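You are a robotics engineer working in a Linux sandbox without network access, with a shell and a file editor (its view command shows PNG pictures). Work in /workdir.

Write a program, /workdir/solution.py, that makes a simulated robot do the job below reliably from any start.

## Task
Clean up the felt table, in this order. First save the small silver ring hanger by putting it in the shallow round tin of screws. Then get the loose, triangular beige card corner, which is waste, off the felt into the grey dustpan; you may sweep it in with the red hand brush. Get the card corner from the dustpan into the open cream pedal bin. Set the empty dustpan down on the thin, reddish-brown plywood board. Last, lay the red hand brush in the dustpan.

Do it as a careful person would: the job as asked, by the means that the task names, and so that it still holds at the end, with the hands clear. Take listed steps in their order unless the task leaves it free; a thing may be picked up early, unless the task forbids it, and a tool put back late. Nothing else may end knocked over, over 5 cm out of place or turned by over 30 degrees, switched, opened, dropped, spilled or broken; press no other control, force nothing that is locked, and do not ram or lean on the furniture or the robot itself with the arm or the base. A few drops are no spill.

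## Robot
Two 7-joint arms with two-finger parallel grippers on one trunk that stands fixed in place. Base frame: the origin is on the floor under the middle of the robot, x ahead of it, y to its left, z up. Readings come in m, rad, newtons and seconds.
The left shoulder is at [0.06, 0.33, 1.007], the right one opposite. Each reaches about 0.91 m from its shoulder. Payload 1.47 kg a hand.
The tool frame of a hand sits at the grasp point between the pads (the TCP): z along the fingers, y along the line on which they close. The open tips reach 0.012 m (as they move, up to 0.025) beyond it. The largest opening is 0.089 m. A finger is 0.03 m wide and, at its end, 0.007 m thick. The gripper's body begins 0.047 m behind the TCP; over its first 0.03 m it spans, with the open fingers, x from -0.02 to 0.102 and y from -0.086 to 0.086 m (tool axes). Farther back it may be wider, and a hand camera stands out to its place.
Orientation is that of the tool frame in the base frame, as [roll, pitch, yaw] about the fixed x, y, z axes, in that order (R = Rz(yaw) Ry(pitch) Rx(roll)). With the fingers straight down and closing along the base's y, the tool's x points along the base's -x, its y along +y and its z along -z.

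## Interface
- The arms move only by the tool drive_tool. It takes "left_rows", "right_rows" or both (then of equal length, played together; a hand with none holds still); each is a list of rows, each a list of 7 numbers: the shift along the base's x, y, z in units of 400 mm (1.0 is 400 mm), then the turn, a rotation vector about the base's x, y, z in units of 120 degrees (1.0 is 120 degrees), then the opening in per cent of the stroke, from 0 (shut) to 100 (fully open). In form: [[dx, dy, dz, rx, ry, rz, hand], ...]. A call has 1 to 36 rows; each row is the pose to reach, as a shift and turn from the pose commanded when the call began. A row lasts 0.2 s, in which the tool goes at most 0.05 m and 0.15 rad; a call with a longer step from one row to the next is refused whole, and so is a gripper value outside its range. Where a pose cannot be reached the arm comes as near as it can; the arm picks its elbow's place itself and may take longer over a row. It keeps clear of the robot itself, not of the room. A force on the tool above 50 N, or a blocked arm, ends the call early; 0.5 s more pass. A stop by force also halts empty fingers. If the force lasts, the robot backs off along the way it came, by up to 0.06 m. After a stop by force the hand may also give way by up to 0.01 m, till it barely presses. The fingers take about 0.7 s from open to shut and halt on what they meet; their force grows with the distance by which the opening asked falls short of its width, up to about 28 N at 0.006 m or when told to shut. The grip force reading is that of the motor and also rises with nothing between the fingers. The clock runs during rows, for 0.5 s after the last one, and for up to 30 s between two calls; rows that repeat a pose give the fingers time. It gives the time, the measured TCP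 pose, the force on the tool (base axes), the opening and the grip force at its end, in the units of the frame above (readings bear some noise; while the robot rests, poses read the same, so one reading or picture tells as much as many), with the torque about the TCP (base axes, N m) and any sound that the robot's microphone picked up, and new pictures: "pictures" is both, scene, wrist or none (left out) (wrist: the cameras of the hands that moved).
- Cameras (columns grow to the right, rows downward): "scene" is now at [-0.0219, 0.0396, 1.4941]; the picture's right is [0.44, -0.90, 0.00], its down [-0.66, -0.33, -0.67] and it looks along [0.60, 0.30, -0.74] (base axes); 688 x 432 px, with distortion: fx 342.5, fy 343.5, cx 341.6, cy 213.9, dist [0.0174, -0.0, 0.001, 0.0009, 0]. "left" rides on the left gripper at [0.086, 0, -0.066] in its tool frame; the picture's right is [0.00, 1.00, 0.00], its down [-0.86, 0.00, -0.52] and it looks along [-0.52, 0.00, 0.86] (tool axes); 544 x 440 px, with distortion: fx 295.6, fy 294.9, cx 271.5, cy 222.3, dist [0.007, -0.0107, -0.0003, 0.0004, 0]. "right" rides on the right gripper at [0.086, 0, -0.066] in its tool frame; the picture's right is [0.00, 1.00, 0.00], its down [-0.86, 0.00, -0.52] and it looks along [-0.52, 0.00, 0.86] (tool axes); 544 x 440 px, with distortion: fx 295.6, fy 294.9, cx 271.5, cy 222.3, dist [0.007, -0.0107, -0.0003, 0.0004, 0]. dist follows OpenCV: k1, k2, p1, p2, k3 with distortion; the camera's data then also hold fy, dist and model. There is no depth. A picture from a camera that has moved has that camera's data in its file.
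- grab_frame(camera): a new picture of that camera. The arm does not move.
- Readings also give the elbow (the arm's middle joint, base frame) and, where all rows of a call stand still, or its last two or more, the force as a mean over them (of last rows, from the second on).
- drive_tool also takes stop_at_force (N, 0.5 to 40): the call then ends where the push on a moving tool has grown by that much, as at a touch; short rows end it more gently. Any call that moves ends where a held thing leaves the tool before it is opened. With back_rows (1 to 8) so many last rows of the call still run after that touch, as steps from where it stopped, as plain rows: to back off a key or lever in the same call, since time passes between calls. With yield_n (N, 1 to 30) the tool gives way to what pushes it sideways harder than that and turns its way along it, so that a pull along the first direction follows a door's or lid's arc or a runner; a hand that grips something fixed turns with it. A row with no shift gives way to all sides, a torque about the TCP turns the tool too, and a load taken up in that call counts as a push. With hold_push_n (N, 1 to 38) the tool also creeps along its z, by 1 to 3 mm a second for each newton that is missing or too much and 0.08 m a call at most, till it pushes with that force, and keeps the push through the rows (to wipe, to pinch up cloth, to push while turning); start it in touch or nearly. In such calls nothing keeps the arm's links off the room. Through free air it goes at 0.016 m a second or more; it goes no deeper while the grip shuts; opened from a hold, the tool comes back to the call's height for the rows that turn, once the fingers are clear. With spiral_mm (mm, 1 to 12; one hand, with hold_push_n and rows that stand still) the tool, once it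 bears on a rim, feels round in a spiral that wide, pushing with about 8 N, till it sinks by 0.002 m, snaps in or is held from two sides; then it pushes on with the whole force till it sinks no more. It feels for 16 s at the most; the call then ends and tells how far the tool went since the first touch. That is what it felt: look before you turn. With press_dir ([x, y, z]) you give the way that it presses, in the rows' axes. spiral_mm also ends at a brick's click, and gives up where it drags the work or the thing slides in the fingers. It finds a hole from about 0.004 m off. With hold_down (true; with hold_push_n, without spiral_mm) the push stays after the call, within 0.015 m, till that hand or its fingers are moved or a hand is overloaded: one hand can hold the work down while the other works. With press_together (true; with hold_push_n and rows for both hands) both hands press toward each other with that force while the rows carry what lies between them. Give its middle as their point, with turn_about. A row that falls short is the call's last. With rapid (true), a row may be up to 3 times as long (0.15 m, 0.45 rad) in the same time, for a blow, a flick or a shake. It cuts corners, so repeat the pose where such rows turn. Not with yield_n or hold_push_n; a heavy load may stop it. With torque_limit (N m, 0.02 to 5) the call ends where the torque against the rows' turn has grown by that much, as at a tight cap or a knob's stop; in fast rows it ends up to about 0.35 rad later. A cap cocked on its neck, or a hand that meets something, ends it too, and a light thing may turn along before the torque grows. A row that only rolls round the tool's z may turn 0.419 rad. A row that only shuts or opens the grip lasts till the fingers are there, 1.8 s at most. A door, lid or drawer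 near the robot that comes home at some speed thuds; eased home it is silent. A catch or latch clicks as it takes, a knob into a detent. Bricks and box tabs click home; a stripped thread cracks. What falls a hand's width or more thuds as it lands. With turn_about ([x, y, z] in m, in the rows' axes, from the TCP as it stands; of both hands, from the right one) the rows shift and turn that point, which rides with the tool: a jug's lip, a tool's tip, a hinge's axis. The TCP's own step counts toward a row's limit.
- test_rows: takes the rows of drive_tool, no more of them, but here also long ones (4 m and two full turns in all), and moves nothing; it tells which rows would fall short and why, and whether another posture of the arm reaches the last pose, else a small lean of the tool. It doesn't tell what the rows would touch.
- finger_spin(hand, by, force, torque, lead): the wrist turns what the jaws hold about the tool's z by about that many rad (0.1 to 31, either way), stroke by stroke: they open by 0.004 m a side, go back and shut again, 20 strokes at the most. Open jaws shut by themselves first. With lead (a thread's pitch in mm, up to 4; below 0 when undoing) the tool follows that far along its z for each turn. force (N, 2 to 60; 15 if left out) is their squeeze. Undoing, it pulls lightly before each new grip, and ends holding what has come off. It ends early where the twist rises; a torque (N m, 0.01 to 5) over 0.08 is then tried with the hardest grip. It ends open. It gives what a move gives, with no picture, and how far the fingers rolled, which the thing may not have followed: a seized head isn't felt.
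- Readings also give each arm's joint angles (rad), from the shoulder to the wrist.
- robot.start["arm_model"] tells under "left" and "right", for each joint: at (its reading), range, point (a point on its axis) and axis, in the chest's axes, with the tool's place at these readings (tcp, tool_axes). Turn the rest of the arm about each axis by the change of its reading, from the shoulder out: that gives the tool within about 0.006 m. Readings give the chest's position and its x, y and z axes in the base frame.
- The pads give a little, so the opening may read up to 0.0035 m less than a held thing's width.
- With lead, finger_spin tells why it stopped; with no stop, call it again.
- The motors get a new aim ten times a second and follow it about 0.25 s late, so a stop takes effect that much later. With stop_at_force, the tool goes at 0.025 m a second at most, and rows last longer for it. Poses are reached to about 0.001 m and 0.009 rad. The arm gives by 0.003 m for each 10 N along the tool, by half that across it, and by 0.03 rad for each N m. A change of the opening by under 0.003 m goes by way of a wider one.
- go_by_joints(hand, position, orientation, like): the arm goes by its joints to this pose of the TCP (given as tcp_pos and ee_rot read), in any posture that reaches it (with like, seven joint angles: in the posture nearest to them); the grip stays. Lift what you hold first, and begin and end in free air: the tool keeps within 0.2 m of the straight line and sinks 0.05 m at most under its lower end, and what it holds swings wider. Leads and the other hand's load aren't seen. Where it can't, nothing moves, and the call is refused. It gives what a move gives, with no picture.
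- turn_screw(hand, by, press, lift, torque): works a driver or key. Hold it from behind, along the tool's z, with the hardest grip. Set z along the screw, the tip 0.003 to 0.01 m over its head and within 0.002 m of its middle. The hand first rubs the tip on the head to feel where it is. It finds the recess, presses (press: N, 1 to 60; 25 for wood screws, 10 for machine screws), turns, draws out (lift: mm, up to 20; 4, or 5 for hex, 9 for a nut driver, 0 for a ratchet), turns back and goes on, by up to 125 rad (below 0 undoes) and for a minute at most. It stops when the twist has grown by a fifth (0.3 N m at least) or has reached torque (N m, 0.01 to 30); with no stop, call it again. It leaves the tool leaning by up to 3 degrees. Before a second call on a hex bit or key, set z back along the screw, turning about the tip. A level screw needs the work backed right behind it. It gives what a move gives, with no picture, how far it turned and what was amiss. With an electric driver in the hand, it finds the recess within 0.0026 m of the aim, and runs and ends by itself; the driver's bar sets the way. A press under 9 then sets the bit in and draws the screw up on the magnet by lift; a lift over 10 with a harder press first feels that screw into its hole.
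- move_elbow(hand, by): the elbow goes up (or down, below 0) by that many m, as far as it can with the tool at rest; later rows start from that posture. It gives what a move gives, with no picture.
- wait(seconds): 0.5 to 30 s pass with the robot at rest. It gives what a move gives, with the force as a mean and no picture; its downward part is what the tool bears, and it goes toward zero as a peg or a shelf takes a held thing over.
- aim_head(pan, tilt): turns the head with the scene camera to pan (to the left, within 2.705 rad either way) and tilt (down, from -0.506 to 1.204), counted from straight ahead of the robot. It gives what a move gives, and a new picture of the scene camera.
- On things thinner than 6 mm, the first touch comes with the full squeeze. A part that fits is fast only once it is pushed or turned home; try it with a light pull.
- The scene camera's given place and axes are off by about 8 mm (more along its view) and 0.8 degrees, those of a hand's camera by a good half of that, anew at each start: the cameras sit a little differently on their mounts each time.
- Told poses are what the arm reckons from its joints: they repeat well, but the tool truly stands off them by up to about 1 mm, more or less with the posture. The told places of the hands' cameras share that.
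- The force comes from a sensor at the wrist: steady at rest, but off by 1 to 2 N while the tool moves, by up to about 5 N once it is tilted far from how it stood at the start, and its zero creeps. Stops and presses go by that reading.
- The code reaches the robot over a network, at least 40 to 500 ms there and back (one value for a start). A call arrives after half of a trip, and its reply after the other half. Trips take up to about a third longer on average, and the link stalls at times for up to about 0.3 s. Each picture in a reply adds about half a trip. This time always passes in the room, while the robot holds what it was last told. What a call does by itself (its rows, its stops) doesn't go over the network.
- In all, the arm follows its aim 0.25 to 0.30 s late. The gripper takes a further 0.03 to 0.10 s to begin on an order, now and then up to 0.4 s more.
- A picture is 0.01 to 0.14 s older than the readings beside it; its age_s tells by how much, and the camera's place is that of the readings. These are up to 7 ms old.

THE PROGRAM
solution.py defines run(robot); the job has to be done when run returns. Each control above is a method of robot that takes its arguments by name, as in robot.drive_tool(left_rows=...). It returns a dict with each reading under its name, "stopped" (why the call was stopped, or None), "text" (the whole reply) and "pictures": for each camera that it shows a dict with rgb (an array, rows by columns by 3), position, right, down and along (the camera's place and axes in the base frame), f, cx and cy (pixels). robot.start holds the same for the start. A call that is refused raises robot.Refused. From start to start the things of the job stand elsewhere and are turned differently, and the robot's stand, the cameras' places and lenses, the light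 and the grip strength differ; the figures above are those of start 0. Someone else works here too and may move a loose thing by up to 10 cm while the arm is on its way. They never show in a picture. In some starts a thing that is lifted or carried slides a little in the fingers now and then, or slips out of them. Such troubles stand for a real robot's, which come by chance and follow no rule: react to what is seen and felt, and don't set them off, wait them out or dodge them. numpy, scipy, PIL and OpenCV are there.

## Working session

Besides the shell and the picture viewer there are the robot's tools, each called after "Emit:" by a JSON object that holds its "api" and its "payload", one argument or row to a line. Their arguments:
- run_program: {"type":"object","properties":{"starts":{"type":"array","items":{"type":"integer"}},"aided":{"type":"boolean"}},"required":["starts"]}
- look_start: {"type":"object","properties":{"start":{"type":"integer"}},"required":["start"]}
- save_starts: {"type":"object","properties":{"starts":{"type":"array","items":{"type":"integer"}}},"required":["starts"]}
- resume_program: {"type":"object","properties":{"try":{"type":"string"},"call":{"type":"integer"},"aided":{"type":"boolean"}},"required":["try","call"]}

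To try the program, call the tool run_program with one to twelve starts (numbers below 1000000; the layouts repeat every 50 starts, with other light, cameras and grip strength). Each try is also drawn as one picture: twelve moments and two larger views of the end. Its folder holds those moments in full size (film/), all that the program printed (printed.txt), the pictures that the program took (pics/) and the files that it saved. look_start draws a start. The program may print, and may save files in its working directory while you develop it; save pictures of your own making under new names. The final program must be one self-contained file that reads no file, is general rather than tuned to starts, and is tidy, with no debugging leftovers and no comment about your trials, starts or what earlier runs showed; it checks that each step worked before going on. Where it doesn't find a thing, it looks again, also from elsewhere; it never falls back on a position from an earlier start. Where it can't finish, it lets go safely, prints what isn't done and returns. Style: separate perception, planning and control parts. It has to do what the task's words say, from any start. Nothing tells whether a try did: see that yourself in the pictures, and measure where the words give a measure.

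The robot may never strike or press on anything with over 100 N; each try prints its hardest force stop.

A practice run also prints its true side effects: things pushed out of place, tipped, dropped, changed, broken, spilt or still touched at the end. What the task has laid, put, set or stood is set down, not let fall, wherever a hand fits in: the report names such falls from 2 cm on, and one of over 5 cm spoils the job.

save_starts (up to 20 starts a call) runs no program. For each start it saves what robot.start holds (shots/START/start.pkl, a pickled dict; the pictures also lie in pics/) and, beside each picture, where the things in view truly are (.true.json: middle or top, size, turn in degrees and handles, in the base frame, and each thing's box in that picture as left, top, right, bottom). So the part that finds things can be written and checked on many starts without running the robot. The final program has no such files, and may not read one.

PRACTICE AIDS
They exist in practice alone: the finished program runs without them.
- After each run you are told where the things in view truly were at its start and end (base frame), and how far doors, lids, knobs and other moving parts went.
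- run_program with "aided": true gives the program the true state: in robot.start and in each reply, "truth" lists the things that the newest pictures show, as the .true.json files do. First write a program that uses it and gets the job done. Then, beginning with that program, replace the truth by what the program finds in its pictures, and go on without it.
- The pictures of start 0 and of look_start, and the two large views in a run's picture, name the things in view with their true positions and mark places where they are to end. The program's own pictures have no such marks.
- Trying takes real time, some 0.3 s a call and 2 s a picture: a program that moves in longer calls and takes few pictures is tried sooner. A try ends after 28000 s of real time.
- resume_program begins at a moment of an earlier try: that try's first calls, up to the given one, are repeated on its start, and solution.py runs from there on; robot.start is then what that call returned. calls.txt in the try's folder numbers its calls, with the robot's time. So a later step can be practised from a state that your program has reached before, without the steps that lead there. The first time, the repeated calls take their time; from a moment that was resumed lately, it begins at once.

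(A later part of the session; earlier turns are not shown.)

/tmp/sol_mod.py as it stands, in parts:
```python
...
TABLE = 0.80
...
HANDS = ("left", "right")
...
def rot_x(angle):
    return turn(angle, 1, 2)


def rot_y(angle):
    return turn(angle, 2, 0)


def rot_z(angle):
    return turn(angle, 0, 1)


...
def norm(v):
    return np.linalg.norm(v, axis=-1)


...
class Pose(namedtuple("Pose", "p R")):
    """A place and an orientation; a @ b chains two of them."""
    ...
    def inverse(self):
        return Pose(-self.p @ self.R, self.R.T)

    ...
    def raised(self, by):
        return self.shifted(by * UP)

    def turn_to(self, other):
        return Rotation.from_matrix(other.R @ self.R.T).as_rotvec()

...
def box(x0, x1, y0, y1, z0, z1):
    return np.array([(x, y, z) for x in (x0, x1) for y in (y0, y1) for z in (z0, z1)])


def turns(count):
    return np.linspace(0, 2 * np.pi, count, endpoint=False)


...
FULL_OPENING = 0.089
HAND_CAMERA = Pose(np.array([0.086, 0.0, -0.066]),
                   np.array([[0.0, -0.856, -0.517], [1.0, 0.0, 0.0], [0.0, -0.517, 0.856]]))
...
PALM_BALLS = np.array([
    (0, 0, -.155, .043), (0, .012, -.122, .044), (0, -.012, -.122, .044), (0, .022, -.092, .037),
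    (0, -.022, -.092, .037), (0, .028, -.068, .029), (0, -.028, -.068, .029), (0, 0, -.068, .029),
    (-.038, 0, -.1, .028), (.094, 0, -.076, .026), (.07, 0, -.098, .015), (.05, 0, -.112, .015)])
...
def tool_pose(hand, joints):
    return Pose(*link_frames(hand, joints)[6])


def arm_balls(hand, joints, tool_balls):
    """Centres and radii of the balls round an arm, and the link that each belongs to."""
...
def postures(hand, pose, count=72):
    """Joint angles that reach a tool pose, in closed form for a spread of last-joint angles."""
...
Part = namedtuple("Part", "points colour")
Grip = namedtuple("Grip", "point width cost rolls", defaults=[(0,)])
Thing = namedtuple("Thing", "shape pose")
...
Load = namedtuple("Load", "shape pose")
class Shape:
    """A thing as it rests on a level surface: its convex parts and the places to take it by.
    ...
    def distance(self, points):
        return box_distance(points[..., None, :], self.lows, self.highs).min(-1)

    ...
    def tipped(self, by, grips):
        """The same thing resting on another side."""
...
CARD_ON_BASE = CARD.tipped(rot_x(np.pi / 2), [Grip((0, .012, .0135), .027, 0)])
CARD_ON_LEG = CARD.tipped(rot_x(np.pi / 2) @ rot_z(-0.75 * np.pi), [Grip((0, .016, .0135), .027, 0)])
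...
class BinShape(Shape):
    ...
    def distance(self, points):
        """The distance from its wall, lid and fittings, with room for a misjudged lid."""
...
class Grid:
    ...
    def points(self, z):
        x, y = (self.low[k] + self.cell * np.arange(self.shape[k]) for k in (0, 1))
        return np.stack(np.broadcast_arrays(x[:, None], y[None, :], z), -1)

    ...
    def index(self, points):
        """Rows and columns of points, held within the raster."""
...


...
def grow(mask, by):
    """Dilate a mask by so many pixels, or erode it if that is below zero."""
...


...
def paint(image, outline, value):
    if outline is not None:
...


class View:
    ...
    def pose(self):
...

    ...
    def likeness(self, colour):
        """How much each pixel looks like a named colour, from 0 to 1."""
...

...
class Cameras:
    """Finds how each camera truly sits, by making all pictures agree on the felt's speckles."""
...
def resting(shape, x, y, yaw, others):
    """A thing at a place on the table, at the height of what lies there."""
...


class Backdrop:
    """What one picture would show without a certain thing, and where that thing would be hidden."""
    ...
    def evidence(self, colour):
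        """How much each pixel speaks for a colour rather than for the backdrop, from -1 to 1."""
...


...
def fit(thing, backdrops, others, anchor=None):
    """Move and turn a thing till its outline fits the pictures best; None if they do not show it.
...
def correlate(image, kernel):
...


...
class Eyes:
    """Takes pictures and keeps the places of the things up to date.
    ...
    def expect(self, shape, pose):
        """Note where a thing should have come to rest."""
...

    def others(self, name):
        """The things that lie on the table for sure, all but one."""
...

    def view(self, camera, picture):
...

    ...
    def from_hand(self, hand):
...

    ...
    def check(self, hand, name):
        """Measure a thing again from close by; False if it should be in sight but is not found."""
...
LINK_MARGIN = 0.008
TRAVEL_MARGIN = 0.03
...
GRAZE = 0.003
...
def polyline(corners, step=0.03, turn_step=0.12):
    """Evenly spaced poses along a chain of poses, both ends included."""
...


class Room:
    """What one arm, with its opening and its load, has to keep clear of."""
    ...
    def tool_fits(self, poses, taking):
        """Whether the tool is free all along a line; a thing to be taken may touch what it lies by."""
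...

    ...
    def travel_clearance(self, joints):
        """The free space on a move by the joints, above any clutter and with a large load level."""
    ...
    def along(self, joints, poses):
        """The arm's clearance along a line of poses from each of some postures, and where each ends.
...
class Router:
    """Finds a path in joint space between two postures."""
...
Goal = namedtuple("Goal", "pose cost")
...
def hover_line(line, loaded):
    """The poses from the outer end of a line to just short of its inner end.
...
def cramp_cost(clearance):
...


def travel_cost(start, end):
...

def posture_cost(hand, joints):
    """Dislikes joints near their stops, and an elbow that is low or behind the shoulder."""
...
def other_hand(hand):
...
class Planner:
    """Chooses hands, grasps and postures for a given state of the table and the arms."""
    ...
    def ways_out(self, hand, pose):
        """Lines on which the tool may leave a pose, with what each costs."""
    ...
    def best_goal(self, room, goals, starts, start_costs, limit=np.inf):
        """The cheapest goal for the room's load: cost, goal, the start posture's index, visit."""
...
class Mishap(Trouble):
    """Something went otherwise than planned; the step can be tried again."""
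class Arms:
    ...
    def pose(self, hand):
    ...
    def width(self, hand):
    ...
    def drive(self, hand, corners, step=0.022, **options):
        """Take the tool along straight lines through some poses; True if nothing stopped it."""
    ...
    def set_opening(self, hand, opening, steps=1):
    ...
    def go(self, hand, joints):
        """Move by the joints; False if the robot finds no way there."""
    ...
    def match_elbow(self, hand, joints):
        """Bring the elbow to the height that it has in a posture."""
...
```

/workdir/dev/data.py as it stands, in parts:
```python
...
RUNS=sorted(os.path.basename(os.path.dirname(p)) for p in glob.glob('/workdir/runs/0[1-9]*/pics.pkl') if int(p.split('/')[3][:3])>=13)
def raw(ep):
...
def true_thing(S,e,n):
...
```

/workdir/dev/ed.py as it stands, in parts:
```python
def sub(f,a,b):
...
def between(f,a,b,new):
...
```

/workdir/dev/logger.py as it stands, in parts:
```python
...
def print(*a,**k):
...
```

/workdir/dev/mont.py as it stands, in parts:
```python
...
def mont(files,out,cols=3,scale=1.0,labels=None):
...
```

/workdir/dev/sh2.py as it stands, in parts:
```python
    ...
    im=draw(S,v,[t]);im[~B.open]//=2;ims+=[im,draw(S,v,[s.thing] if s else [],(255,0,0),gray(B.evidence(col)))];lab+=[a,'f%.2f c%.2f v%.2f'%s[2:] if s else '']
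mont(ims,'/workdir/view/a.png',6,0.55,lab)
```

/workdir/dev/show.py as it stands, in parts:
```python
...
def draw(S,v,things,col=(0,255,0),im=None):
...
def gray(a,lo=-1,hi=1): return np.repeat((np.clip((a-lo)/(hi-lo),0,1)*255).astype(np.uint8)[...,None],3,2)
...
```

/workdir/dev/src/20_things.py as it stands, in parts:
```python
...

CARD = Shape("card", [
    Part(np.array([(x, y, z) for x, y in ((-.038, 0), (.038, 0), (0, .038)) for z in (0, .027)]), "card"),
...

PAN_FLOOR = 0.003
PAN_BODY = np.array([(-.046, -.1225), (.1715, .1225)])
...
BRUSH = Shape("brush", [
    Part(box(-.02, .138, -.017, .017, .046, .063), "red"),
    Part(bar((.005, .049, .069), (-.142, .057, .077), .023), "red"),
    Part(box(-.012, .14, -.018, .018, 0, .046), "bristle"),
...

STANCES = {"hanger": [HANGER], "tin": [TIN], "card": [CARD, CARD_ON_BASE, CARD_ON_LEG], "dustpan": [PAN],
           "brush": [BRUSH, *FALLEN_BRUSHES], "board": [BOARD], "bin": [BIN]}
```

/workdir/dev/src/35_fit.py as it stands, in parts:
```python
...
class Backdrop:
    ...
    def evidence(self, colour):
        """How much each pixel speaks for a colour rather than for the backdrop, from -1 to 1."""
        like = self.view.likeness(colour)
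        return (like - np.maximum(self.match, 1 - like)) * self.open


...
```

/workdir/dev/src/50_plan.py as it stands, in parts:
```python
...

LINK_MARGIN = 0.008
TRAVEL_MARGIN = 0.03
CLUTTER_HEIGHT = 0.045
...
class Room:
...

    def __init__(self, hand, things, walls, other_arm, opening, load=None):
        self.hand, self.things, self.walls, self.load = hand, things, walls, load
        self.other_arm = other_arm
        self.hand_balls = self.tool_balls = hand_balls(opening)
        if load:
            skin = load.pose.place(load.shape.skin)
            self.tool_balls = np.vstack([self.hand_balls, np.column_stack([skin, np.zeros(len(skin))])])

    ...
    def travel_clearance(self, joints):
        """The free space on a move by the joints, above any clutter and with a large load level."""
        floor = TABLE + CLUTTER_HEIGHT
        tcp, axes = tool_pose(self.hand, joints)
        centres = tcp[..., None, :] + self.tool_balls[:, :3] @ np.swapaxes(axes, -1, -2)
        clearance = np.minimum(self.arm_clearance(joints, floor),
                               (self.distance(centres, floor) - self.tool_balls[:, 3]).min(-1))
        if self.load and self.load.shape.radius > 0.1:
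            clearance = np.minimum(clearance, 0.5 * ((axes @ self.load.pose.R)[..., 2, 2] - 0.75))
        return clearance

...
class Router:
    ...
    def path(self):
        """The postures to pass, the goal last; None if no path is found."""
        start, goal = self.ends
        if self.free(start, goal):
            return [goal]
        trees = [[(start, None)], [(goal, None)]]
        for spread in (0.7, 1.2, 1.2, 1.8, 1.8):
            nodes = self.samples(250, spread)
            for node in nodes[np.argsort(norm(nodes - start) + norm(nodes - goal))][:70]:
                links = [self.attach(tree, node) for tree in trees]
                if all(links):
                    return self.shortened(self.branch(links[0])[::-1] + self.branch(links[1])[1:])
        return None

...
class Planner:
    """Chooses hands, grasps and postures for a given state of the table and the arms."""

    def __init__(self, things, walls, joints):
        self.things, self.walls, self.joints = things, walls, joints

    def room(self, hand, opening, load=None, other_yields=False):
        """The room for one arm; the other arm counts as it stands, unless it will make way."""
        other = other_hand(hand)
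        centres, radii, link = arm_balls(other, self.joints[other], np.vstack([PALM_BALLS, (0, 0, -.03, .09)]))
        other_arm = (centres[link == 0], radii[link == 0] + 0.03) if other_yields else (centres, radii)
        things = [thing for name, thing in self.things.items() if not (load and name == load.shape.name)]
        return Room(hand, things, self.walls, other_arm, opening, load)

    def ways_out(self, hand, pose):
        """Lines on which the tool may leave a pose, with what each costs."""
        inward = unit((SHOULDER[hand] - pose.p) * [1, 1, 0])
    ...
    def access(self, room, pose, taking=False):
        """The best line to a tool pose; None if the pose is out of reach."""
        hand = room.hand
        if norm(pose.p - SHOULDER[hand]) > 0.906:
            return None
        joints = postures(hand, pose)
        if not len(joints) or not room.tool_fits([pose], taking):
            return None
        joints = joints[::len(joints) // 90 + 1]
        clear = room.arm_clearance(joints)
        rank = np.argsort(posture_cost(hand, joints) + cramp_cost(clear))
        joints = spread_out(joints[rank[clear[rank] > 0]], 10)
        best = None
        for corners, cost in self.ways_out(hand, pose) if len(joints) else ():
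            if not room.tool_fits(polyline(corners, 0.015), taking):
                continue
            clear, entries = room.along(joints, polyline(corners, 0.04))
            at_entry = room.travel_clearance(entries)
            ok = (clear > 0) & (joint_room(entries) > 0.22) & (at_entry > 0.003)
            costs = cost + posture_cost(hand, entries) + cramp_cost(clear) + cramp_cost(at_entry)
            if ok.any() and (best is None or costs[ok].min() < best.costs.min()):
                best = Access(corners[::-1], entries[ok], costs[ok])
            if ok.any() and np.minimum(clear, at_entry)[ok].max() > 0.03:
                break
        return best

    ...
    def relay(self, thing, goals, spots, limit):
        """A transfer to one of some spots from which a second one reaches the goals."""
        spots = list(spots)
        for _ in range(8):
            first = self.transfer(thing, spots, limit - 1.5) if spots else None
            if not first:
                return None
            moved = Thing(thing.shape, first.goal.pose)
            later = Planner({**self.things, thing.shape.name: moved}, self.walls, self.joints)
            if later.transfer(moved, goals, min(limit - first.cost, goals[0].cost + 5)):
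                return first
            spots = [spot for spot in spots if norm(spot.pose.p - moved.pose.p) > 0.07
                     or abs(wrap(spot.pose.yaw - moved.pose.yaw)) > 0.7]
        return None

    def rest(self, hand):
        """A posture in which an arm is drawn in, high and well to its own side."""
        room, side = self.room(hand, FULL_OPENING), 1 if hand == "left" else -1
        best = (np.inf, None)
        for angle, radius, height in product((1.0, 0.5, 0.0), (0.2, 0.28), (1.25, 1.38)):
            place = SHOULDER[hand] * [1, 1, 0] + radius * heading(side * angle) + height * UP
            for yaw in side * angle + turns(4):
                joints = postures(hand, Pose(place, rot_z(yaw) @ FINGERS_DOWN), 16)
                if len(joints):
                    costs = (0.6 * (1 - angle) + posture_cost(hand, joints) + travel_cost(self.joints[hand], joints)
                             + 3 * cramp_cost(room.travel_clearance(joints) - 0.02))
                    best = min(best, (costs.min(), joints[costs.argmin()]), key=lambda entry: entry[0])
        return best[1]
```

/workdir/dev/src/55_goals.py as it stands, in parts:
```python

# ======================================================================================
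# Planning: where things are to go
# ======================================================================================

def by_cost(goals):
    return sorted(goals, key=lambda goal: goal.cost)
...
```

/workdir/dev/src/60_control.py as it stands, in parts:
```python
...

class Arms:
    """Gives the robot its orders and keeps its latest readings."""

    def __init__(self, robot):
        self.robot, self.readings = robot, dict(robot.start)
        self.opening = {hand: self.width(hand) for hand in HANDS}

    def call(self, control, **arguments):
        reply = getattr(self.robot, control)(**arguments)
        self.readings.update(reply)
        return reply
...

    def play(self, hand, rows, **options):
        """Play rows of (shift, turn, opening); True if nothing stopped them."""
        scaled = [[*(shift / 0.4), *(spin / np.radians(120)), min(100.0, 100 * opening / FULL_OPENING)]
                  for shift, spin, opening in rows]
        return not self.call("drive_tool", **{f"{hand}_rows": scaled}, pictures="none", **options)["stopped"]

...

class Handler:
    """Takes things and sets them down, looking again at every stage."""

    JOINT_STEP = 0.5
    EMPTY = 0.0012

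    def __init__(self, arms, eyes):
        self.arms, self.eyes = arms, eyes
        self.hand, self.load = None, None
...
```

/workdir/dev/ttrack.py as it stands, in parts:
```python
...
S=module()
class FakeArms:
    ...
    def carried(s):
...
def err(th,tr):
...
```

```bash
cd /workdir/dev; export OMP_NUM_THREADS=1; cat > tshow.py <<'E'
"replay a logged run through Eyes and draw some pictures: tshow.py RUN NAME COLOUR nums..."
import sys
RUN,NAME,COL,*NUMS=sys.argv[1:];sys.argv=sys.argv[:1]
from ttrack import *; from show import draw,gray; from mont import mont
es=raw(RUN);A=FakeArms();E=S.Eyes(A);ims=[];lab=[]
for k,e in enumerate(es):
    A.e=e;c=A.carried();A.load=S.Load(c[0].shape,None) if c else None
    if e['stage']!='survey': E.things={n:true_thing(S,e,n) for n in S.STANCES if resting(e,n)}
    v=E.view(e['camera'],e['pic'])
    if e['tag'][-5:-2] in NUMS:
        t=true_thing(S,e,NAME);B=S.Backdrop(v,t.shape,t.pose.p[2],E.others(NAME));s=S.fit(t,[B],E.others(NAME),t.pose)
        im=draw(S,v,E.things.values())
        if s: im=draw(S,v,[s.thing],(255,0,0),im)
        im[~v.free]//=2;ims+=[im,gray(B.evidence(COL))];lab+=[e['tag'],'']
        print(e['tag'],s and np.round([*err(s.thing,t),*s[2:]],2),E.cameras.tied,np.round(E.cameras.errors[S.Cameras.CAMERAS.index(e['camera'])]*1000,1))
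mont(ims,'/workdir/view/a.png',4,0.7,lab)
E
timeout 200 python3 tshow.py 013_start22 card card 044 046 058 061 066 082
```

```text
13/22 044_r [4.74 0.   0.98 0.96 1.  ] [('scene', np.False_), ('right', np.False_), ('left', np.False_), ('scene', np.False_), ('scene', np.False_), ('left', np.True_), ('left', np.True_), ('right', np.True_)] [ 3.8 -0.6 -4.6  2.9  3.2 -3.4]
13/22 046_r [9.2  0.88 0.88 0.91 1.  ] [('scene', np.False_), ('right', np.False_), ('left', np.False_), ('scene', np.False_), ('scene', np.False_), ('left', np.True_), ('left', np.True_), ('right', np.True_), ('right', np.True_)] [ 3.8 -0.8 -4.8  2.3  3.2 -3.4]
13/22 058_r None [('scene', np.False_), ('right', np.False_), ('left', np.False_), ('scene', np.False_), ('scene', np.False_), ('left', np.True_), ('left', np.True_), ('right', np.True_), ('right', np.True_)] [ 3.8 -0.8 -4.8  2.3  3.2 -3.4]
13/22 061_r None [('scene', np.False_), ('right', np.False_), ('left', np.False_), ('scene', np.False_), ('scene', np.False_), ('left', np.True_), ('left', np.True_), ('right', np.True_), ('right', np.True_)] [ 3.8 -0.8 -4.8  2.3  3.2 -3.4]
13/22 066_r [0.94 0.88 0.93 0.81 1.  ] [('scene', np.False_), ('right', np.False_), ('left', np.False_), ('scene', np.False_), ('scene', np.False_), ('left', np.True_), ('left', np.True_), ('right', np.True_), ('right', np.True_)] [ 3.8 -0.8 -4.8  2.3  3.2 -3.4]
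13/22 082_l [1.82 1.75 0.98 0.98 1.  ] [('scene', np.False_), ('right', np.False_), ('left', np.False_), ('scene', np.False_), ('scene', np.False_), ('left', np.True_), ('left', np.True_), ('right', np.True_), ('right', np.True_)] [ 1.7 -2.2 -6.3 -4.4 -1.7 -3.7]
```

View /workdir/view/a.png

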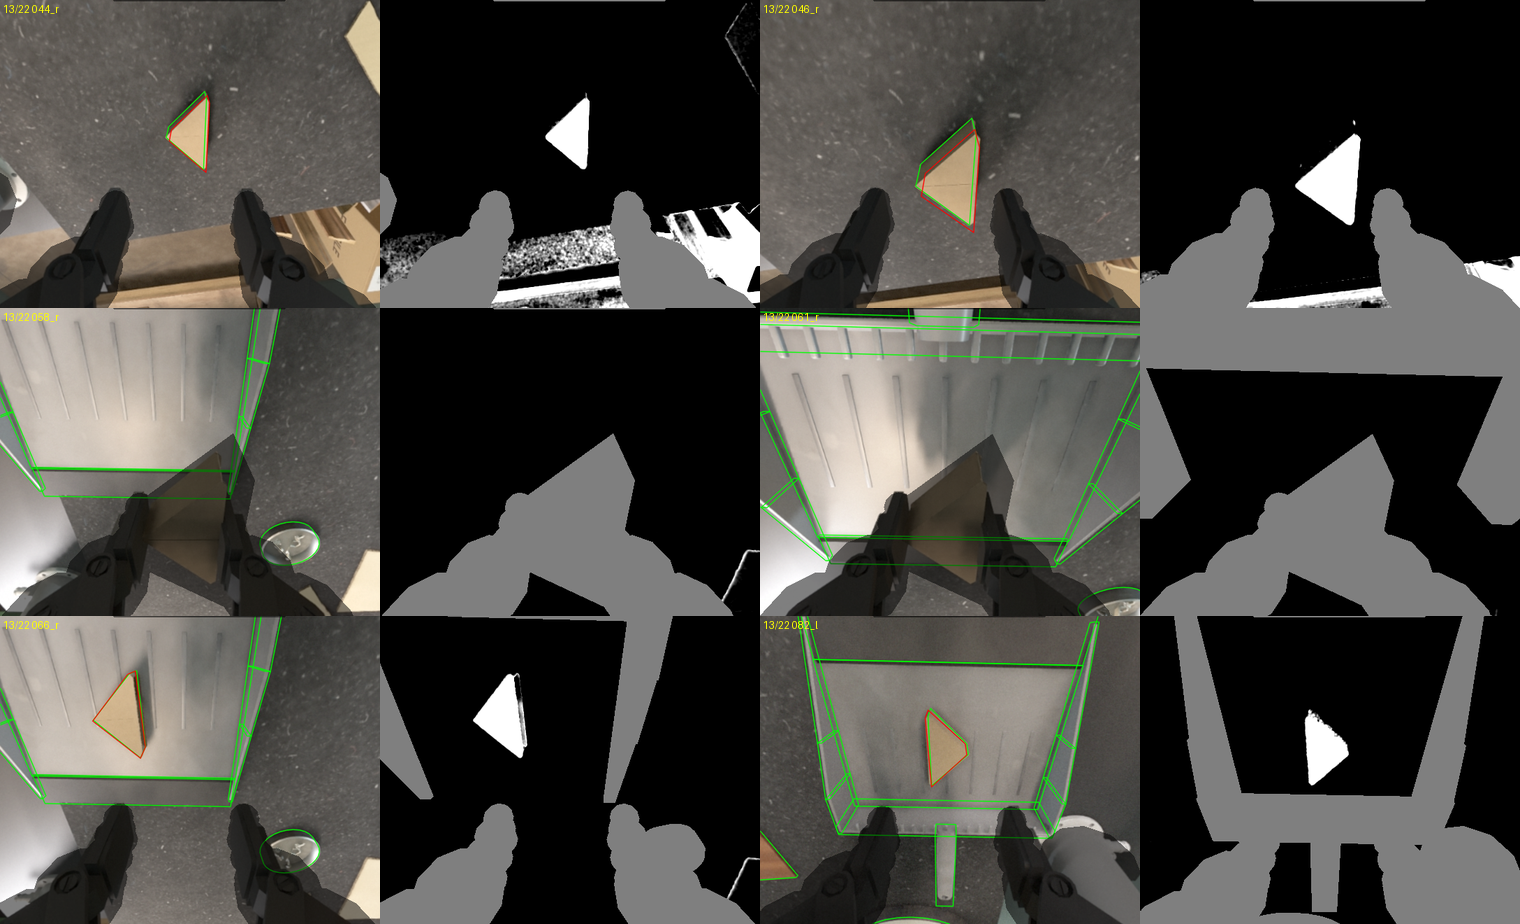

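```bash
cd /workdir/dev; export OMP_NUM_THREADS=1; python3 - <<'E'
from ed import *
between('20','CARD = Shape("card"','PAN_FLOOR = ','''
def wedge(bottom, top):
    return np.array([(x, y, z) for x, y in ((-.038, 0), (.038, 0), (0, .038)) for z in (bottom, top)])


CARD = Shape("card", [Part(wedge(0, .026), "card or shade"), Part(wedge(.026, .027), "card")],
             [Grip((0, .019, .012), .038, 0)], leans=(0, 15, -15, 30))
FALLEN_CARDS = [Shape("card", [Part(wedge(0, .027), "card")], leans=CARD.leans).tipped(by, [Grip(point, .027, 0)])
                for by, point in ((rot_x(np.pi / 2), (0, .012, .0135)),
                                  (rot_x(np.pi / 2) @ rot_z(-0.75 * np.pi), (0, .016, .0135)))]

''')
sub('20','[CARD, CARD_ON_BASE, CARD_ON_LEG]','[CARD, *FALLEN_CARDS]')
sub('35','''        like = self.view.likeness(colour)
        return''','''        if colour.endswith(" or shade"):
            return np.maximum(self.evidence(colour.split()[0]), 0)
        like = self.view.likeness(colour)
        return''')
sub('35','''self.view.likeness(colour), self.match)''','''self.view.likeness(colour.split()[0]), self.match)''')
E
timeout 200 python3 tshow.py 013_start22 card card 044 046 066 082 | cut -c1-50;timeout 200 python3 tshow.py 013_start9 card card 043 046 063 066 069 | cut -c1-50;  timeout 200 python3 tshow.py 013_start2 brush red 132 134 149 | cut -c1-50; cp /workdir/view/a.png /workdir/view/b.png; timeout 200 python3 tshow.py 013_start16 brush red 129 131 | cut -c1-50; python3 -c "
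import cv2,numpy as np
a=cv2.imread('/workdir/view/b.png');b=cv2.imread('/workdir/view/a.png');cv2.imwrite('/workdir/view/a.png',np.vstack([a,b]))"
```

```text
13/22 044_r [4.74 0.   0.98 0.96 1.  ] [('scene', 
13/22 046_r [4.46 0.   0.92 0.97 1.  ] [('scene', 
13/22 066_r [0.9  1.75 0.95 0.81 1.  ] [('scene', 
13/22 082_l [1.81 1.75 0.98 0.98 1.  ] [('scene', 
13/9 043_r [ 7.5  -0.88  0.95  0.97  1.  ] [('scen
13/9 046_r [ 6.14 -0.88  0.91  0.99  1.  ] [('scen
13/9 063_r [4.93 0.   0.95 0.99 1.  ] [('scene', n
13/9 066_r [ 4.6  -0.88  0.94  0.99  1.  ] [('scen
13/9 069_r [ 4.64 -0.88  0.88  0.93  1.  ] [('scen
13/2 132_l [9.12 2.01 0.86 0.64 0.83] [('scene', n
13/2 134_l [14.33  0.    0.88  0.7   0.83] [('scen
13/2 149_l [5.67 0.   0.9  0.75 0.87] [('scene', n
13/16 129_l [6.79 0.   0.84 0.86 0.32] [('scene', 
13/16 131_l [8.63 0.   0.88 0.84 0.47] [('scene', Traceback (most recent call last):
  File "<stdin>", line 20, in <module>
  File "/workdir/dev/ed.py", line 3, in sub
    s=open(f).read();assert s.count(a)==1,(f,s.count(a),a);open(f,'w').write(s.replace(a,b))
                            ^^^^^^^^^^^^^
AssertionError: ('/workdir/dev/src/35_fit.py', 0, 'self.view.likeness(colour), self.match)')
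```

View /workdir/view/a.png

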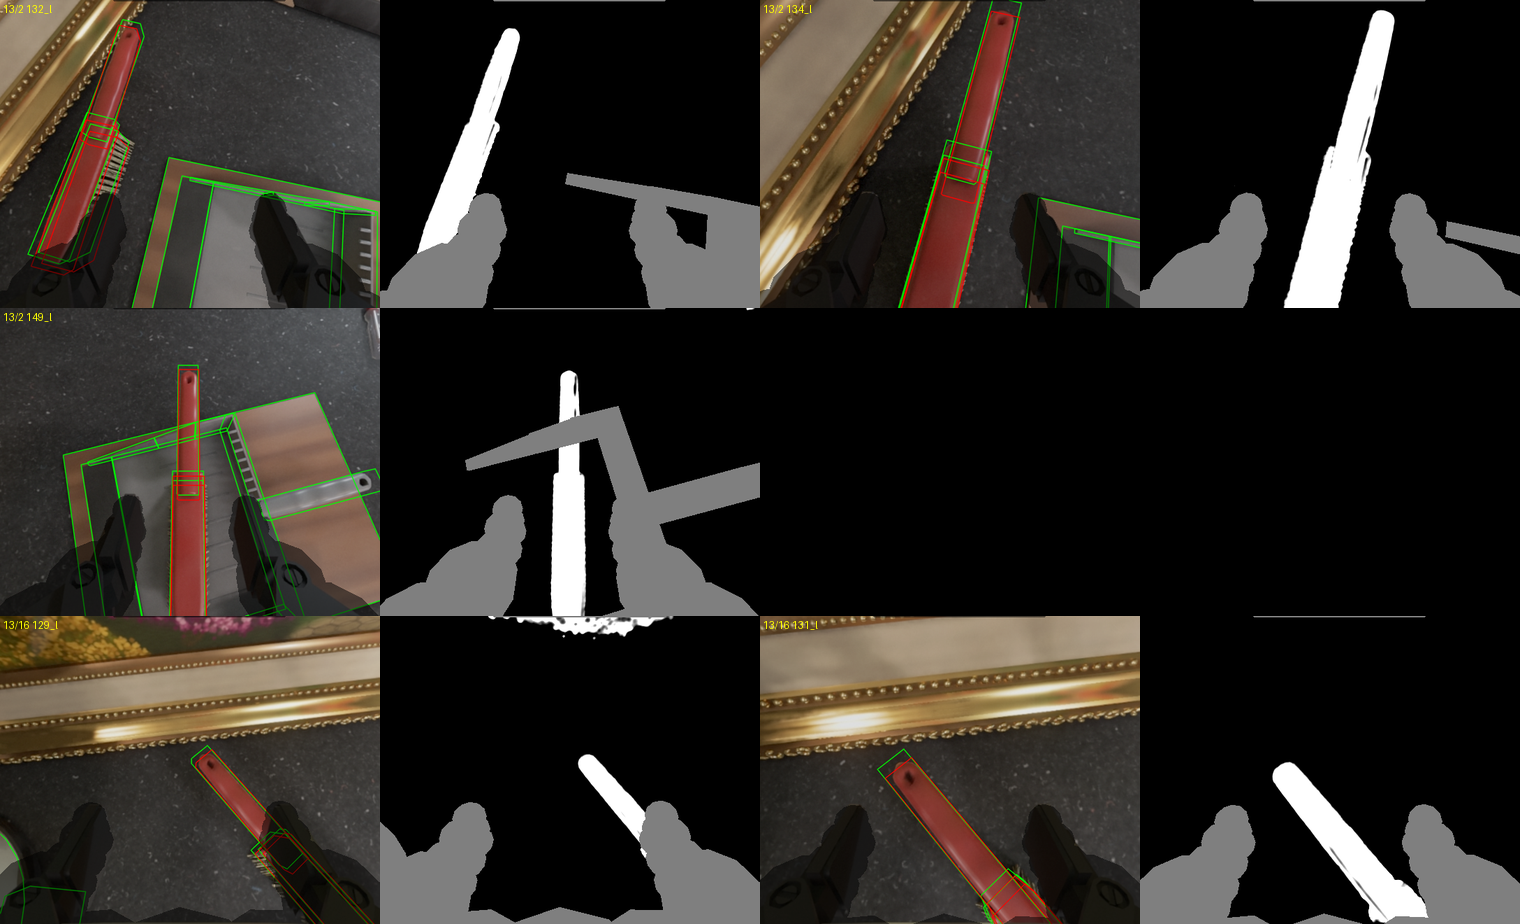

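```bash
cd /workdir/dev; export OMP_NUM_THREADS=1; python3 - <<'E'
from ed import *
sub('35','''view.likeness(colour), self.match)''','''view.likeness(colour.split()[0]), self.match)''')
sub('20','box(-.02, .138, -.017, .017, .046, .063)','box(-.017, .138, -.017, .017, .046, .063)')
sub('20','(-.142, .057, .077), .023)','(-.135, .057, .076), .022)')
E
(timeout 200 python3 tshow.py 013_start2 brush red 132 134 149 | cut -c1-50; timeout 200 python3 tshow.py 013_start16 brush red 129 131 | cut -c1-50; timeout 200 python3 tshow.py 013_start22 brush red 153 155 174| cut -c1-50;timeout 200 python3 tshow.py 013_start33 brush red 133 135 151| cut -c1-50; timeout 200 python3 tshow.py 013_start9 brush red 145 147 162| cut -c1-50 ) > /tmp/a.txt &  cat tfind.py | head -30; wait; cat /tmp/a.txt
```

```text
from data import *
S=module();names=sys.argv[1].split(',');eps=[int(a) if a.isdigit() else a for a in sys.argv[2:]]
def err(th,tr):
    sym={'board':np.pi,'tin':1e-6}.get(th.shape.name,2*np.pi);d=(th.pose.yaw-tr.pose.yaw+sym/2)%sym-sym/2
    return np.linalg.norm((th.pose.p-tr.pose.p)[:2])*1000,np.degrees(d)
R={n:[] for n in names}
for ep in eps:
    es=[e for e in episode(S,ep) if e['stage']=='survey'];T={n:true_thing(S,es[0],n) for n in S.STANCES};T={n:t for n,t in T.items() if t}
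    for n in names:
        t0=time.time();order=['bin','dustpan','board','card','tin','brush','hanger'];others={k:T[k] for k in order[:order.index(n)] if k in T};sh=S.STANCES[n][0]
        B=[S.Backdrop(e['view'],sh,0.8,others) for e in es];out=[]
        for c in S.rough_places(sh,B,others,S.TABLE_GRID,4):
            s=S.fit(c,B,others)
            if s: out.append((*(err(s.thing,T[n]) if n in T else (999,0)),s.score,s.fill,s.clear,s.seen,*s.thing.pose.p[:2]))
        R[n].append((ep,np.array(out).reshape(-1,8),time.time()-t0))
np.set_printoptions(precision=2,suppress=True,linewidth=200)
for n in names:
    lim=150 if n in('dustpan','brush','bin','board') else 25;best=[];false=[];miss=[]
    for ep,o,t in R[n]:
        near=o[o[:,0]<lim]
        if len(near): best.append((ep,near[near[:,2].argmax()]))
        else: miss.append(ep)
        false+=[(ep,r) for r in o[o[:,0]>=lim]]
    b=abs(np.array([r for e,r in best]));print('==',n,'time %.1f'%np.mean([t for _,_,t in R[n]]),'missed',miss)
    print(' err mm',np.percentile(b[:,0],[50,90,100]),'deg',np.percentile(b[:,1],[50,90,100]),'fill',np.percentile(b[:,3],[0,10,50]),'clear',np.percentile(b[:,4],[0,10,50]))
    for e,r in best:
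        if r[0]>15 or abs(r[1])>8 and n!='hanger' or r[3]<0.7: print('  bad',e,r[:6])
    for e,r in sorted(false,key=lambda f:-f[1][3]-f[1][4])[:3]: print('  false',e,r)
13/2 132_l [3.61 2.03 0.87 0.64 0.83] [('scene', n
13/2 134_l [4.64 0.51 0.9  0.7  0.8 ] [('scene', n
13/2 149_l [0.75 0.   0.91 0.77 0.96] [('scene', n
13/16 129_l [1.5  0.51 0.86 0.88 0.2 ] [('scene', 
13/16 131_l [1.35 0.   0.89 0.83 0.36] [('scene', 
13/22 153_l [0.56 1.01 0.9  0.89 0.96] [('scene', 
13/22 155_l [1.55 0.51 0.86 0.81 0.8 ] [('scene', 
13/22 174_l [2.01 0.51 0.9  0.91 0.88] [('scene', 
13/33 133_l [ 1.9  -1.01  0.88  0.93  0.67] [('sce
13/33 135_l [3.46 0.   0.87 0.85 0.96] [('scene', 
13/33 151_l [0.37 0.   0.92 0.9  0.96] [('scene', 
13/9 145_r [3.   0.   0.85 0.71 1.  ] [('scene', n
13/9 147_r [1.5  0.51 0.87 0.66 0.84] [('scene', n
13/9 162_r [0.38 1.78 0.86 0.95 0.88] [('scene', n
```

```bash
cd /workdir/dev; export OMP_NUM_THREADS=1; R=$(python3 -c "from data import *;print(*RUNS[:8])"); timeout 500 python3 tfind.py card $(seq 0 39) $R > /tmp/a.txt & timeout 500 python3 tfind.py brush $(seq 0 39) $R > /tmp/b.txt; wait; cat /tmp/a.txt /tmp/b.txt
```

```text
== card time 0.9 missed []
 err mm [ 3.97  7.24 13.92] deg [0.94 2.5  3.38] fill [0.86 0.91 0.95] clear [0.87 0.92 0.94]
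  false 013_start9 [ 28.7  146.01 493.46   0.81   0.82   1.     0.24  -0.8 ]
  false 18 [ 526.16 -141.    815.2     0.93    0.66    1.      0.68   -0.15]
  false 013_start33 [ 302.1   173.   1204.8     0.93    0.64    1.      0.7    -0.28]
== brush time 0.4 missed [8, 9, 18, 21, 31, '013_start9']
 err mm [  7.54  13.55 122.71] deg [  0.87   1.91 179.93] fill [0.67 0.74 0.84] clear [0.53 0.74 0.92]
  bad 22 [  6.38  -0.03 240.86   0.69   0.93   1.  ]
  bad 32 [122.71 179.93 355.26   0.71   0.82   0.96]
  bad 33 [  9.75   0.1  500.54   0.67   0.98   0.92]
  false 28 [ 150.49  176.71 1275.72    0.83    0.89    0.64    0.52    0.61]
  false 4 [179.64 174.49 590.03   0.77   0.86   0.16   0.52   0.6 ]
  false 36 [194.12 167.   348.71   0.7    0.9    0.12   0.51   0.64]
```

```bash
cd /workdir; grep -h -A1 "STOP" runs/01[3-6]_start*/log.txt | grep -v "push on\|^--" | grep -i -A1 "left the\|slip" | cut -c1-260 | head -30; grep -h "STOP" runs/01[3-6]_start*/log.txt | sed 's/.*STOP//' | sed 's/[0-9.]\+/N/g' | cut -c1-100 | sort | uniq -c; cat dev/tplan.py
```

```text
 26   36.3 drive l p[ 0.707 -0.224  0.888] w0.0000 F[-0.2 -0.5 -0.1] STOP stopped in row 4 (left hand): the held thing left the tool; the commanded pose is now the measured one [hanger (0.732, -0.23, 0.813, -6.0, 50) rel[-0.035 -0.014  0.07 ]]
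 27   38.0 drive l p[ 0.707 -0.225  0.958] w0.0000 F[-0.1 -0.6 -0.5] 
--
 84  126.5 go_by l p[0.525 0.552 1.292] w0.0000 F[ 0.6  0.4 -1.1] dq[ 0.08  0.04 -0.17 -0.06 -0.03 -0.15  0.04] STOP stopped (left hand): the held thing left the tool; the commanded pose is now the measured one SOUND ['heard: thud'] [card (0.69, 0.589, 0.803, 
>> MISHAP card a move was stopped on its way
--
113  154.2 drive l p[0.804 0.733 0.935] w0.0000 F[ 2.3  1.2 -0.4] STOP stopped in row 8 (left hand): the held thing left the tool; the commanded pose is now the measured one [brush (0.676, 0.797, 0.822, 0.0, 89) rel[-0.155 -0.096  0.003]]
>> MISHAP brush the brush slipped out of the fingers
125  171.3 go_by l p[0.776 0.692 0.992] w0.0000 F[-0.6  3.2 -1.9] dq[-0.17  0.05  0.03 -0.15  0.14  0.06 -0.18] STOP stopped (left hand): the held thing left the tool; the commanded pose is now the measured one SOUND ['heard: thud'] [brush (0.745, 0.711, 0.83,
>> MISHAP brush a move was stopped on its way
--
 98  124.6 drive l p[0.569 0.105 0.948] w0.0000 F[ 0.1 -0.1 -0.2] STOP stopped in row 6 (left hand): the held thing left the tool; the commanded pose is now the measured one [dustpan (0.456, 0.144, 0.832, -95.0, 0) rel[ 0.031 -0.115  0.116]]
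>> MISHAP dustpan the dustpan slipped out of the fingers
123  155.6 drive l p[0.703 0.277 0.84 ] w0.0027 F[-0.4 -0.7 -1.4] STOP stopped in row 3 (left hand): the force on the tool changed by as much as was asked; the commanded pose now li [dustpan (0.827, 0.293, 0.836, 112.0, 0) rel[ 0.031 -0.121  0.004]]
--
138  178.4 drive l p[0.802 0.519 0.976] w0.0000 F[ 0.2  0.  -0.6] STOP stopped in row 10 (left hand): the held thing left the tool; the commanded pose is now the measured one [dustpan (0.827, 0.291, 0.836, 112.0, 0) rel[-0.196  0.184  0.001]] [board (0.826, 0.
>> MISHAP brush the brush slipped out of the fingers
154  198.8 drive l p[0.838 0.333 0.885] w0.0235 F[-0.1  0.2 -1.1] STOP stopped in row 3 (left hand): the force on the tool changed by as much as was asked; the commanded pose now li [dustpan (0.827, 0.286, 0.836, 114.0, 0) rel[-0.054  0.04   0.016]] [brush (0.
--
 35   47.0 drive l p[0.54  0.106 0.915] w0.0000 F[ 0.1 -0.3  1.3] STOP stopped in row 3 (left hand): the held thing left the tool; the commanded pose is now the measured one
>> wall 3 w0.0027 gf26 | t1 w0.0027 F-2.9 | t0 w0.0031 F0.3 | t0 w0.0000 F-0.7 | t0 w0.0000
      2  stopped (left hand): the held thing left the tool; the commanded pose is now the measured one SOUND
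     22  stopped in row N (left hand): the force on the tool changed by as much as was asked; the commanded 
      5  stopped in row N (left hand): the held thing left the tool; the commanded pose is now the measured 
      6  stopped in row N (right hand): the force on the tool changed by as much as was asked; the commanded
import sys,time; sys.path.insert(0,'/workdir/dev')
from common import *
S=module();np.set_printoptions(precision=2,suppress=True,linewidth=200)
for s in map(int,sys.argv[1:]):
    d,T=load(s);th=truth_things(S,T);W=truth_wall(S,th);J={h:np.array(d[h+'_joint angles']) for h in S.HANDS}
    out='%2d '%s
    for name,target,gf in (('hanger','tin',S.goals_in_tin),('card','dustpan',S.card_goals_in_pan),('card','bin',S.goals_in_bin),('dustpan','board',S.goals_on_board),('brush','dustpan',S.brush_goals_in_pan)):
        if name not in th: continue
        t=time.time();P=S.Planner(th,W,J);G=gf(th[name].shape,th[target]);x=P.transfer(th[name],G)
        if x is None: out+='| %s NONE %.1fs'%(name[:4],time.time()-t);pose=G[0].pose
        else:
            pose=x.goal.pose;out+='| %s %s c%.1f g%.1f l%2d'%(name[:4],x.hand[0],x.cost,x.goal.cost,round(np.degrees(np.arccos(-x.grasp.pose.R[2,2]))))
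            if name=='brush': out+=' x%.2f s%d'%(x.grasp.pose.p[0],round(np.degrees(np.arcsin(x.grasp.pose.R[2,1]))))
            out+=' %.0fs'%(time.time()-t)
        if target in('tin','bin'): del th[name]
        else: th[name]=S.Thing(th[name].shape,pose)
    print(out,flush=True)
```

```bash
cd /workdir/dev; export OMP_NUM_THREADS=1; python3 - <<'E'
from ed import *
# ---------------- planner
between('50','LINK_MARGIN = 0.008','TRAVEL_MARGIN','LINK_MARGIN = 0.008\n')
sub('50','''# ======================================================================================



LINK_MARGIN''','''# ======================================================================================

LINK_MARGIN''')
sub('50','''    def __init__(self, hand, things, walls, other_arm, opening, load=None):
        self.hand, self.things, self.walls, self.load = hand, things, walls, load
''','''    def __init__(self, hand, things, walls, front, other_arm, opening, load=None):
        self.hand, self.things, self.walls, self.front, self.load = hand, things, walls, front, load
''')
sub('50','''        """The free space on a move by the joints, above any clutter and with a large load level."""''',
'''        """The free space on a move by the joints, above any clutter.

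        A load has to stay over the table, and a large one has to stay about level.
        """''')
sub('50','''        if self.load and self.load.shape.radius > 0.1:
''','''        if self.load:
            across, edge = self.front
            clearance = np.minimum(clearance, (tcp @ across - edge + 0.06) / 4)
        if self.load and self.load.shape.radius > 0.1:
''')
sub('50','''            for node in nodes[np.argsort(norm(nodes - start) + norm(nodes - goal))][:70]:
''','''            tcp, end_tcps = (tool_pose(self.room.hand, joints).p for joints in (nodes, self.ends))
            detour = (norm(nodes[:, None] - self.ends) + 4 * norm(tcp[:, None] - end_tcps)).sum(1)
            for node in nodes[np.argsort(detour)][:70]:
''')
sub('50','''    """Chooses hands, grasps and postures for a given state of the table and the arms."""

    def __init__(self, things, walls, joints):
        self.things, self.walls, self.joints = things, walls, joints
''','''    """Chooses hands, grasps and postures for a given state of the table and the arms.

    It shuns the tool poses at which something has gone wrong before.
    """

    def __init__(self, things, walls, front, joints, shunned=()):
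        self.things, self.walls, self.front, self.joints, self.shunned = things, walls, front, joints, shunned
''')
sub('50','return Room(hand, things, self.walls, other_arm, opening, load)','return Room(hand, things, self.walls, self.front, other_arm, opening, load)')
sub('50','''        best = None
        for corners, cost in self.ways_out(hand, pose) if len(joints) else ():
''','''        best, distrust = None, sum(side == hand and norm(bad.p - pose.p) < 0.02 and norm(bad.turn_to(pose)) < 0.2
                                   for side, bad in self.shunned)
        for corners, cost in self.ways_out(hand, pose) if len(joints) else ():
''')
sub('50','costs = cost + posture_cost(hand, entries)','costs = cost + distrust + posture_cost(hand, entries)')
sub('50','later = Planner({**self.things, thing.shape.name: moved}, self.walls, self.joints)','later = Planner({**self.things, thing.shape.name: moved}, self.walls, self.front, self.joints)')
sub('50','''    def rest(self, hand):''','''    def vantage(self, point, distance, hands, load=None):
        """A hand, the first if it will do, and a posture in which its camera looks down on a point."""
        best = (np.inf, None)
        for rank, hand in enumerate(hands):
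            room = self.room(hand, FULL_OPENING, load, True)
            joints, costs = [np.zeros((0, 7))], [np.zeros(0)]
            for farther, tilt, toward in product((1.0, 1.35), (0.1, 0.4, 0.75), turns(8)):
                axes = rot_z(toward) @ rot_y(tilt)
                sight = point + np.linspace(0.12, farther * distance, 12)[:, None] * axes[:, 2]
                for spin in turns(6) if room.distance(sight).min() > 0.02 else ():
                    camera = Pose(sight[-1], axes @ rot_z(spin) @ rot_x(np.pi - 0.12))
                    joints.append(postures(hand, camera @ HAND_CAMERA.inverse(), 10))
                    costs.append(np.full(len(joints[-1]), 0.6 * rank + 1.5 * tilt ** 2 + 2 * (farther - 1)))
            joints = np.concatenate(joints)
            costs = np.concatenate(costs) + posture_cost(hand, joints) + travel_cost(self.joints[hand], joints)
            for batch in np.array_split(np.argsort(costs), 20) if len(costs) > 20 else ():
                if costs[batch[0]] > best[0]:
                    break
                clear = room.travel_clearance(joints[batch])
                total = np.where(clear > 0.015, costs[batch] + 2 * cramp_cost(clear), np.inf)
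                if total.min() < best[0]:
                    best = (total.min(), (hand, joints[batch[total.argmin()]]))
        return best[1]

    def rest(self, hand):''')
open('/workdir/dev/src/55_goals.py','a').write('''

def goals_on_felt(shape, grid, bare, near):
    """Places for a thing with bare felt all round it, the nearer to a point the better."""
    goals, half = [], int(shape.radius / grid.cell) + 5
    for yaw in turns(12):
        plan = np.zeros((2 * half + 1,) * 2, np.uint8)
        paint(plan, ((shape.corners - shape.middle) @ rot_z(yaw).T)[:, 1::-1] / grid.cell + half, 1)
        plan = grow(plan, 2)
        fits = correlate(bare.astype(np.float32), plan) > plan.sum() - 0.5
        for middle in grid.points(TABLE)[::3, ::3][fits[::3, ::3]]:
            pose = Pose(middle - rot_z(yaw) @ (shape.middle * [1, 1, 0]), rot_z(yaw))
            goals.append(Goal(pose, 2 * norm((middle - near)[:2])))
    return by_cost(goals)
''')
# ---------------- control
sub('60','''    """Gives the robot its orders and keeps its latest readings."""
''','''    """Gives the robot its orders, and keeps its readings, the working hand and what that holds."""
''')
sub('60','''        self.opening = {hand: self.width(hand) for hand in HANDS}
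''','''        self.opening = {hand: self.width(hand) for hand in HANDS}
        self.hand, self.load = None, None
''')
sub('60','''    def play(self, hand''','''    def carried(self):
        return [Thing(self.load.shape, self.pose(self.hand) @ self.load.pose)] if self.load else []

    def play(self, hand''')
between('60','class Handler:',None,'''class Mover:
    """Takes the arms from one posture to another, round everything that is in the way."""

    JOINT_STEP = 0.5
    EMPTY = 0.0012

    def __init__(self, arms, eyes):
        self.arms, self.eyes = arms, eyes
        self.shunned, self.rng = [], np.random.default_rng(0)

    def planner(self):
        joints = {hand: self.arms.joints(hand) for hand in HANDS}
        return Planner(self.eyes.things, self.eyes.walls, self.eyes.front, joints, self.shunned)

    def room(self, hand):
        load = self.arms.load if hand == self.arms.hand else None
        return self.planner().room(hand, self.arms.width(hand) + (0.02 if load else 0), load)

    def travel(self, hand, goal):
        margin, barred = TRAVEL_MARGIN, []
        for _ in range(8):
            path = Router(self.room(hand), self.arms.joints(hand), goal, margin, barred, self.rng).path()
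            if path is None:
                margin /= 2
                if margin < 0.005:
                    break
                continue
            stray = self.pass_through(hand, path)
            if stray is None:
                return
            barred.append(stray)
        raise Mishap("no free way for the arm")

    def pass_through(self, hand, path):
        """Follow a path in short steps; gives the first posture that the arm did not take, if any."""
        for a, b in zip([self.arms.joints(hand), *path], path):
            for step in np.linspace(a, b, int(abs(b - a).max() / self.JOINT_STEP) + 2)[1:]:
                if not self.arms.go(hand, step):
                    return step
                self.check_load()
                meant, taken = arm_balls(hand, np.array([step, self.arms.joints(hand)]), PALM_BALLS)[0]
                if norm(meant - taken).max() > 0.025 and not np.allclose(step, path[-1]):
                    return step
        return None

    def use(self, hand):
        """Make a hand the working one, with the other arm out of its way."""
        if hand != self.arms.hand:
            self.rest(other_hand(hand))
            self.arms.hand = hand

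    def rest(self, hand):
        self.travel(hand, self.planner().rest(hand))

    def check_load(self):
        if self.arms.load and self.arms.width(self.arms.hand) < self.EMPTY:
            (shape, pose), self.arms.load = self.arms.carried()[0], None
            self.eyes.expect(shape, pose)
            raise Mishap(f"the {shape.name} slipped out of the fingers")

    def view_from_above(self, point, distance):
        """A hand camera's picture of a point; None if no hand gets there."""
        first = self.arms.hand or "left"
        hands = [first] if self.arms.load else [first, other_hand(first)]
        found = self.planner().vantage(point, distance, hands, self.arms.load)
        if not found:
            return None
        hand, joints = found
        self.use(hand)
        if not self.arms.load:
            self.arms.set_opening(hand, FULL_OPENING)
        self.travel(hand, joints)
        return self.eyes.from_hand(hand)


class Handler(Mover):
    """Takes things and sets them down, looking again at every stage."""

    def line_is_free(self, room, line, taking):
        """Whether the arm, as it stands, can take the tool along a line."""
        corners = [self.arms.pose(room.hand), *line]
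        clearance = room.along(self.arms.joints(room.hand)[None], polyline(corners, 0.03))[0][0]
        return clearance > -GRAZE and room.tool_fits(polyline(corners, 0.015)[::-1], taking)

    def approach(self, visit, load, opening, aim, taking):
        """Go to just short of the inner end of a line, and shift the line twice to where the aim tells."""
        hand, line = self.arms.hand, visit.line
        self.travel(hand, visit.entry)
        if not self.line_is_free(self.planner().room(hand, opening, load), line, taking):
            self.arms.match_elbow(hand, visit.entry)
        try:
            for hovering in (False, True):
                line = moved_line(line, aim())
                room = self.planner().room(hand, opening, load)
                if not self.line_is_free(room, line[-1:] if hovering else line[1:], taking):
                    raise Mishap("the way down is not free")
                if not hovering and not self.arms.drive(hand, hover_line(line, not taking)[1:]):
                    self.check_load()
                    raise Mishap("the hand met something")
        except Mishap:
            self.leave(line)
            raise
        return line

    def leave(self, line):
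        """Back out along a line from wherever the tool stands on it."""
        here = self.arms.pose(self.arms.hand)
        way = hover_line(line, bool(self.arms.load))[::-1]
        self.arms.drive(self.arms.hand, [pose for pose in way[:-1] if pose.p[2] > here.p[2] + 0.002] + way[-1:])
        self.check_load()

    def close_in(self, end, force):
        """Go the last short way, and stop at a touch."""
        hand = self.arms.hand
        self.arms.drive(hand, [self.arms.pose(hand).toward(end, 0.2), end], stop_at_force=force)

    def sighted(self, name):
        """A thing as the working hand's camera sees it now."""
        if not self.eyes.check(self.arms.hand, name):
            raise Mishap(f"the {name} is not where it was")
        return self.eyes.things[name]

    def take(self, plan):
        """Pick up a thing as planned."""
        hand, shape, grasp = plan.hand, plan.shape, plan.grasp
        load = Load(shape, grasp.pose.inverse())

        def aim():
            thing = self.sighted(shape.name)
            if thing.shape is not shape:
                raise Mishap(f"the {shape.name} lies on another side")
            return thing.pose @ grasp.pose

        self.shunned.append((hand, plan.pick.line[-1]))
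        self.use(hand)
        self.arms.set_opening(hand, grasp.opening)
        line = self.approach(plan.pick, load, grasp.opening, aim, True)
        self.close_in(line[-1], 4)
        if norm(self.arms.pose(hand).p - line[-1].p) < 0.004:
            self.arms.set_opening(hand, 0.0, steps=2 + int(60 * grasp.opening))
            if max(0.3 * grasp.width, self.EMPTY) < self.arms.width(hand) < grasp.width + 0.012:
                self.arms.load = load
                self.leave(line)
                self.shunned.pop()
                return
            self.arms.set_opening(hand, grasp.opening)
        self.leave(line)
        raise Mishap(f"the fingers did not get hold of the {shape.name}")

    def put(self, goals, touch, target=None):
        """Take the load to the best of some goals and let go of it; they go along with a named target."""
        hand, load = self.arms.hand, self.arms.load
        found = self.planner().best_goal(self.room(hand), goals, self.arms.joints(hand)[None], np.zeros(1))
        if not found:
            raise OutOfReach(f"the {load.shape.name} cannot be brought to its place like this")
        visit = found[3]
        end = visit.line[-1]
        on_target = target and self.eyes.things[target].pose.inverse() @ end
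        self.shunned.append((hand, end))
        line = self.approach(visit, load, self.arms.width(hand) + 0.02,
                             lambda: self.sighted(target).pose @ on_target if target else end, False)
        self.shunned.pop()
        self.close_in(line[-1].raised(-0.006 if touch else 0), touch or 3)
        if self.arms.width(hand) >= self.EMPTY:
            self.let_go()
        self.leave(line)

    def let_go(self):
        (shape, pose), width = self.arms.carried()[0], self.arms.width(self.arms.hand)
        self.arms.load = None
        self.arms.set_opening(self.arms.hand, width + np.clip(width, 0.015, 0.02), steps=3)
        self.eyes.expect(shape, pose)


def moved_line(line, end):
    """A line shifted and turned to a new end; a large change is a mishap."""
    if norm(end.p - line[-1].p) > 0.035 or norm(line[-1].turn_to(end)) > 0.6:
        raise Mishap("something has moved")
    return [Pose(pose.p + end.p - line[-1].p, end.R) for pose in line]
''')
sub('60','''class Arms:''','''class OutOfReach(Mishap):
    """The load has to be set down and taken anew."""


class Arms:''')
E
```

```text
(no output)
```

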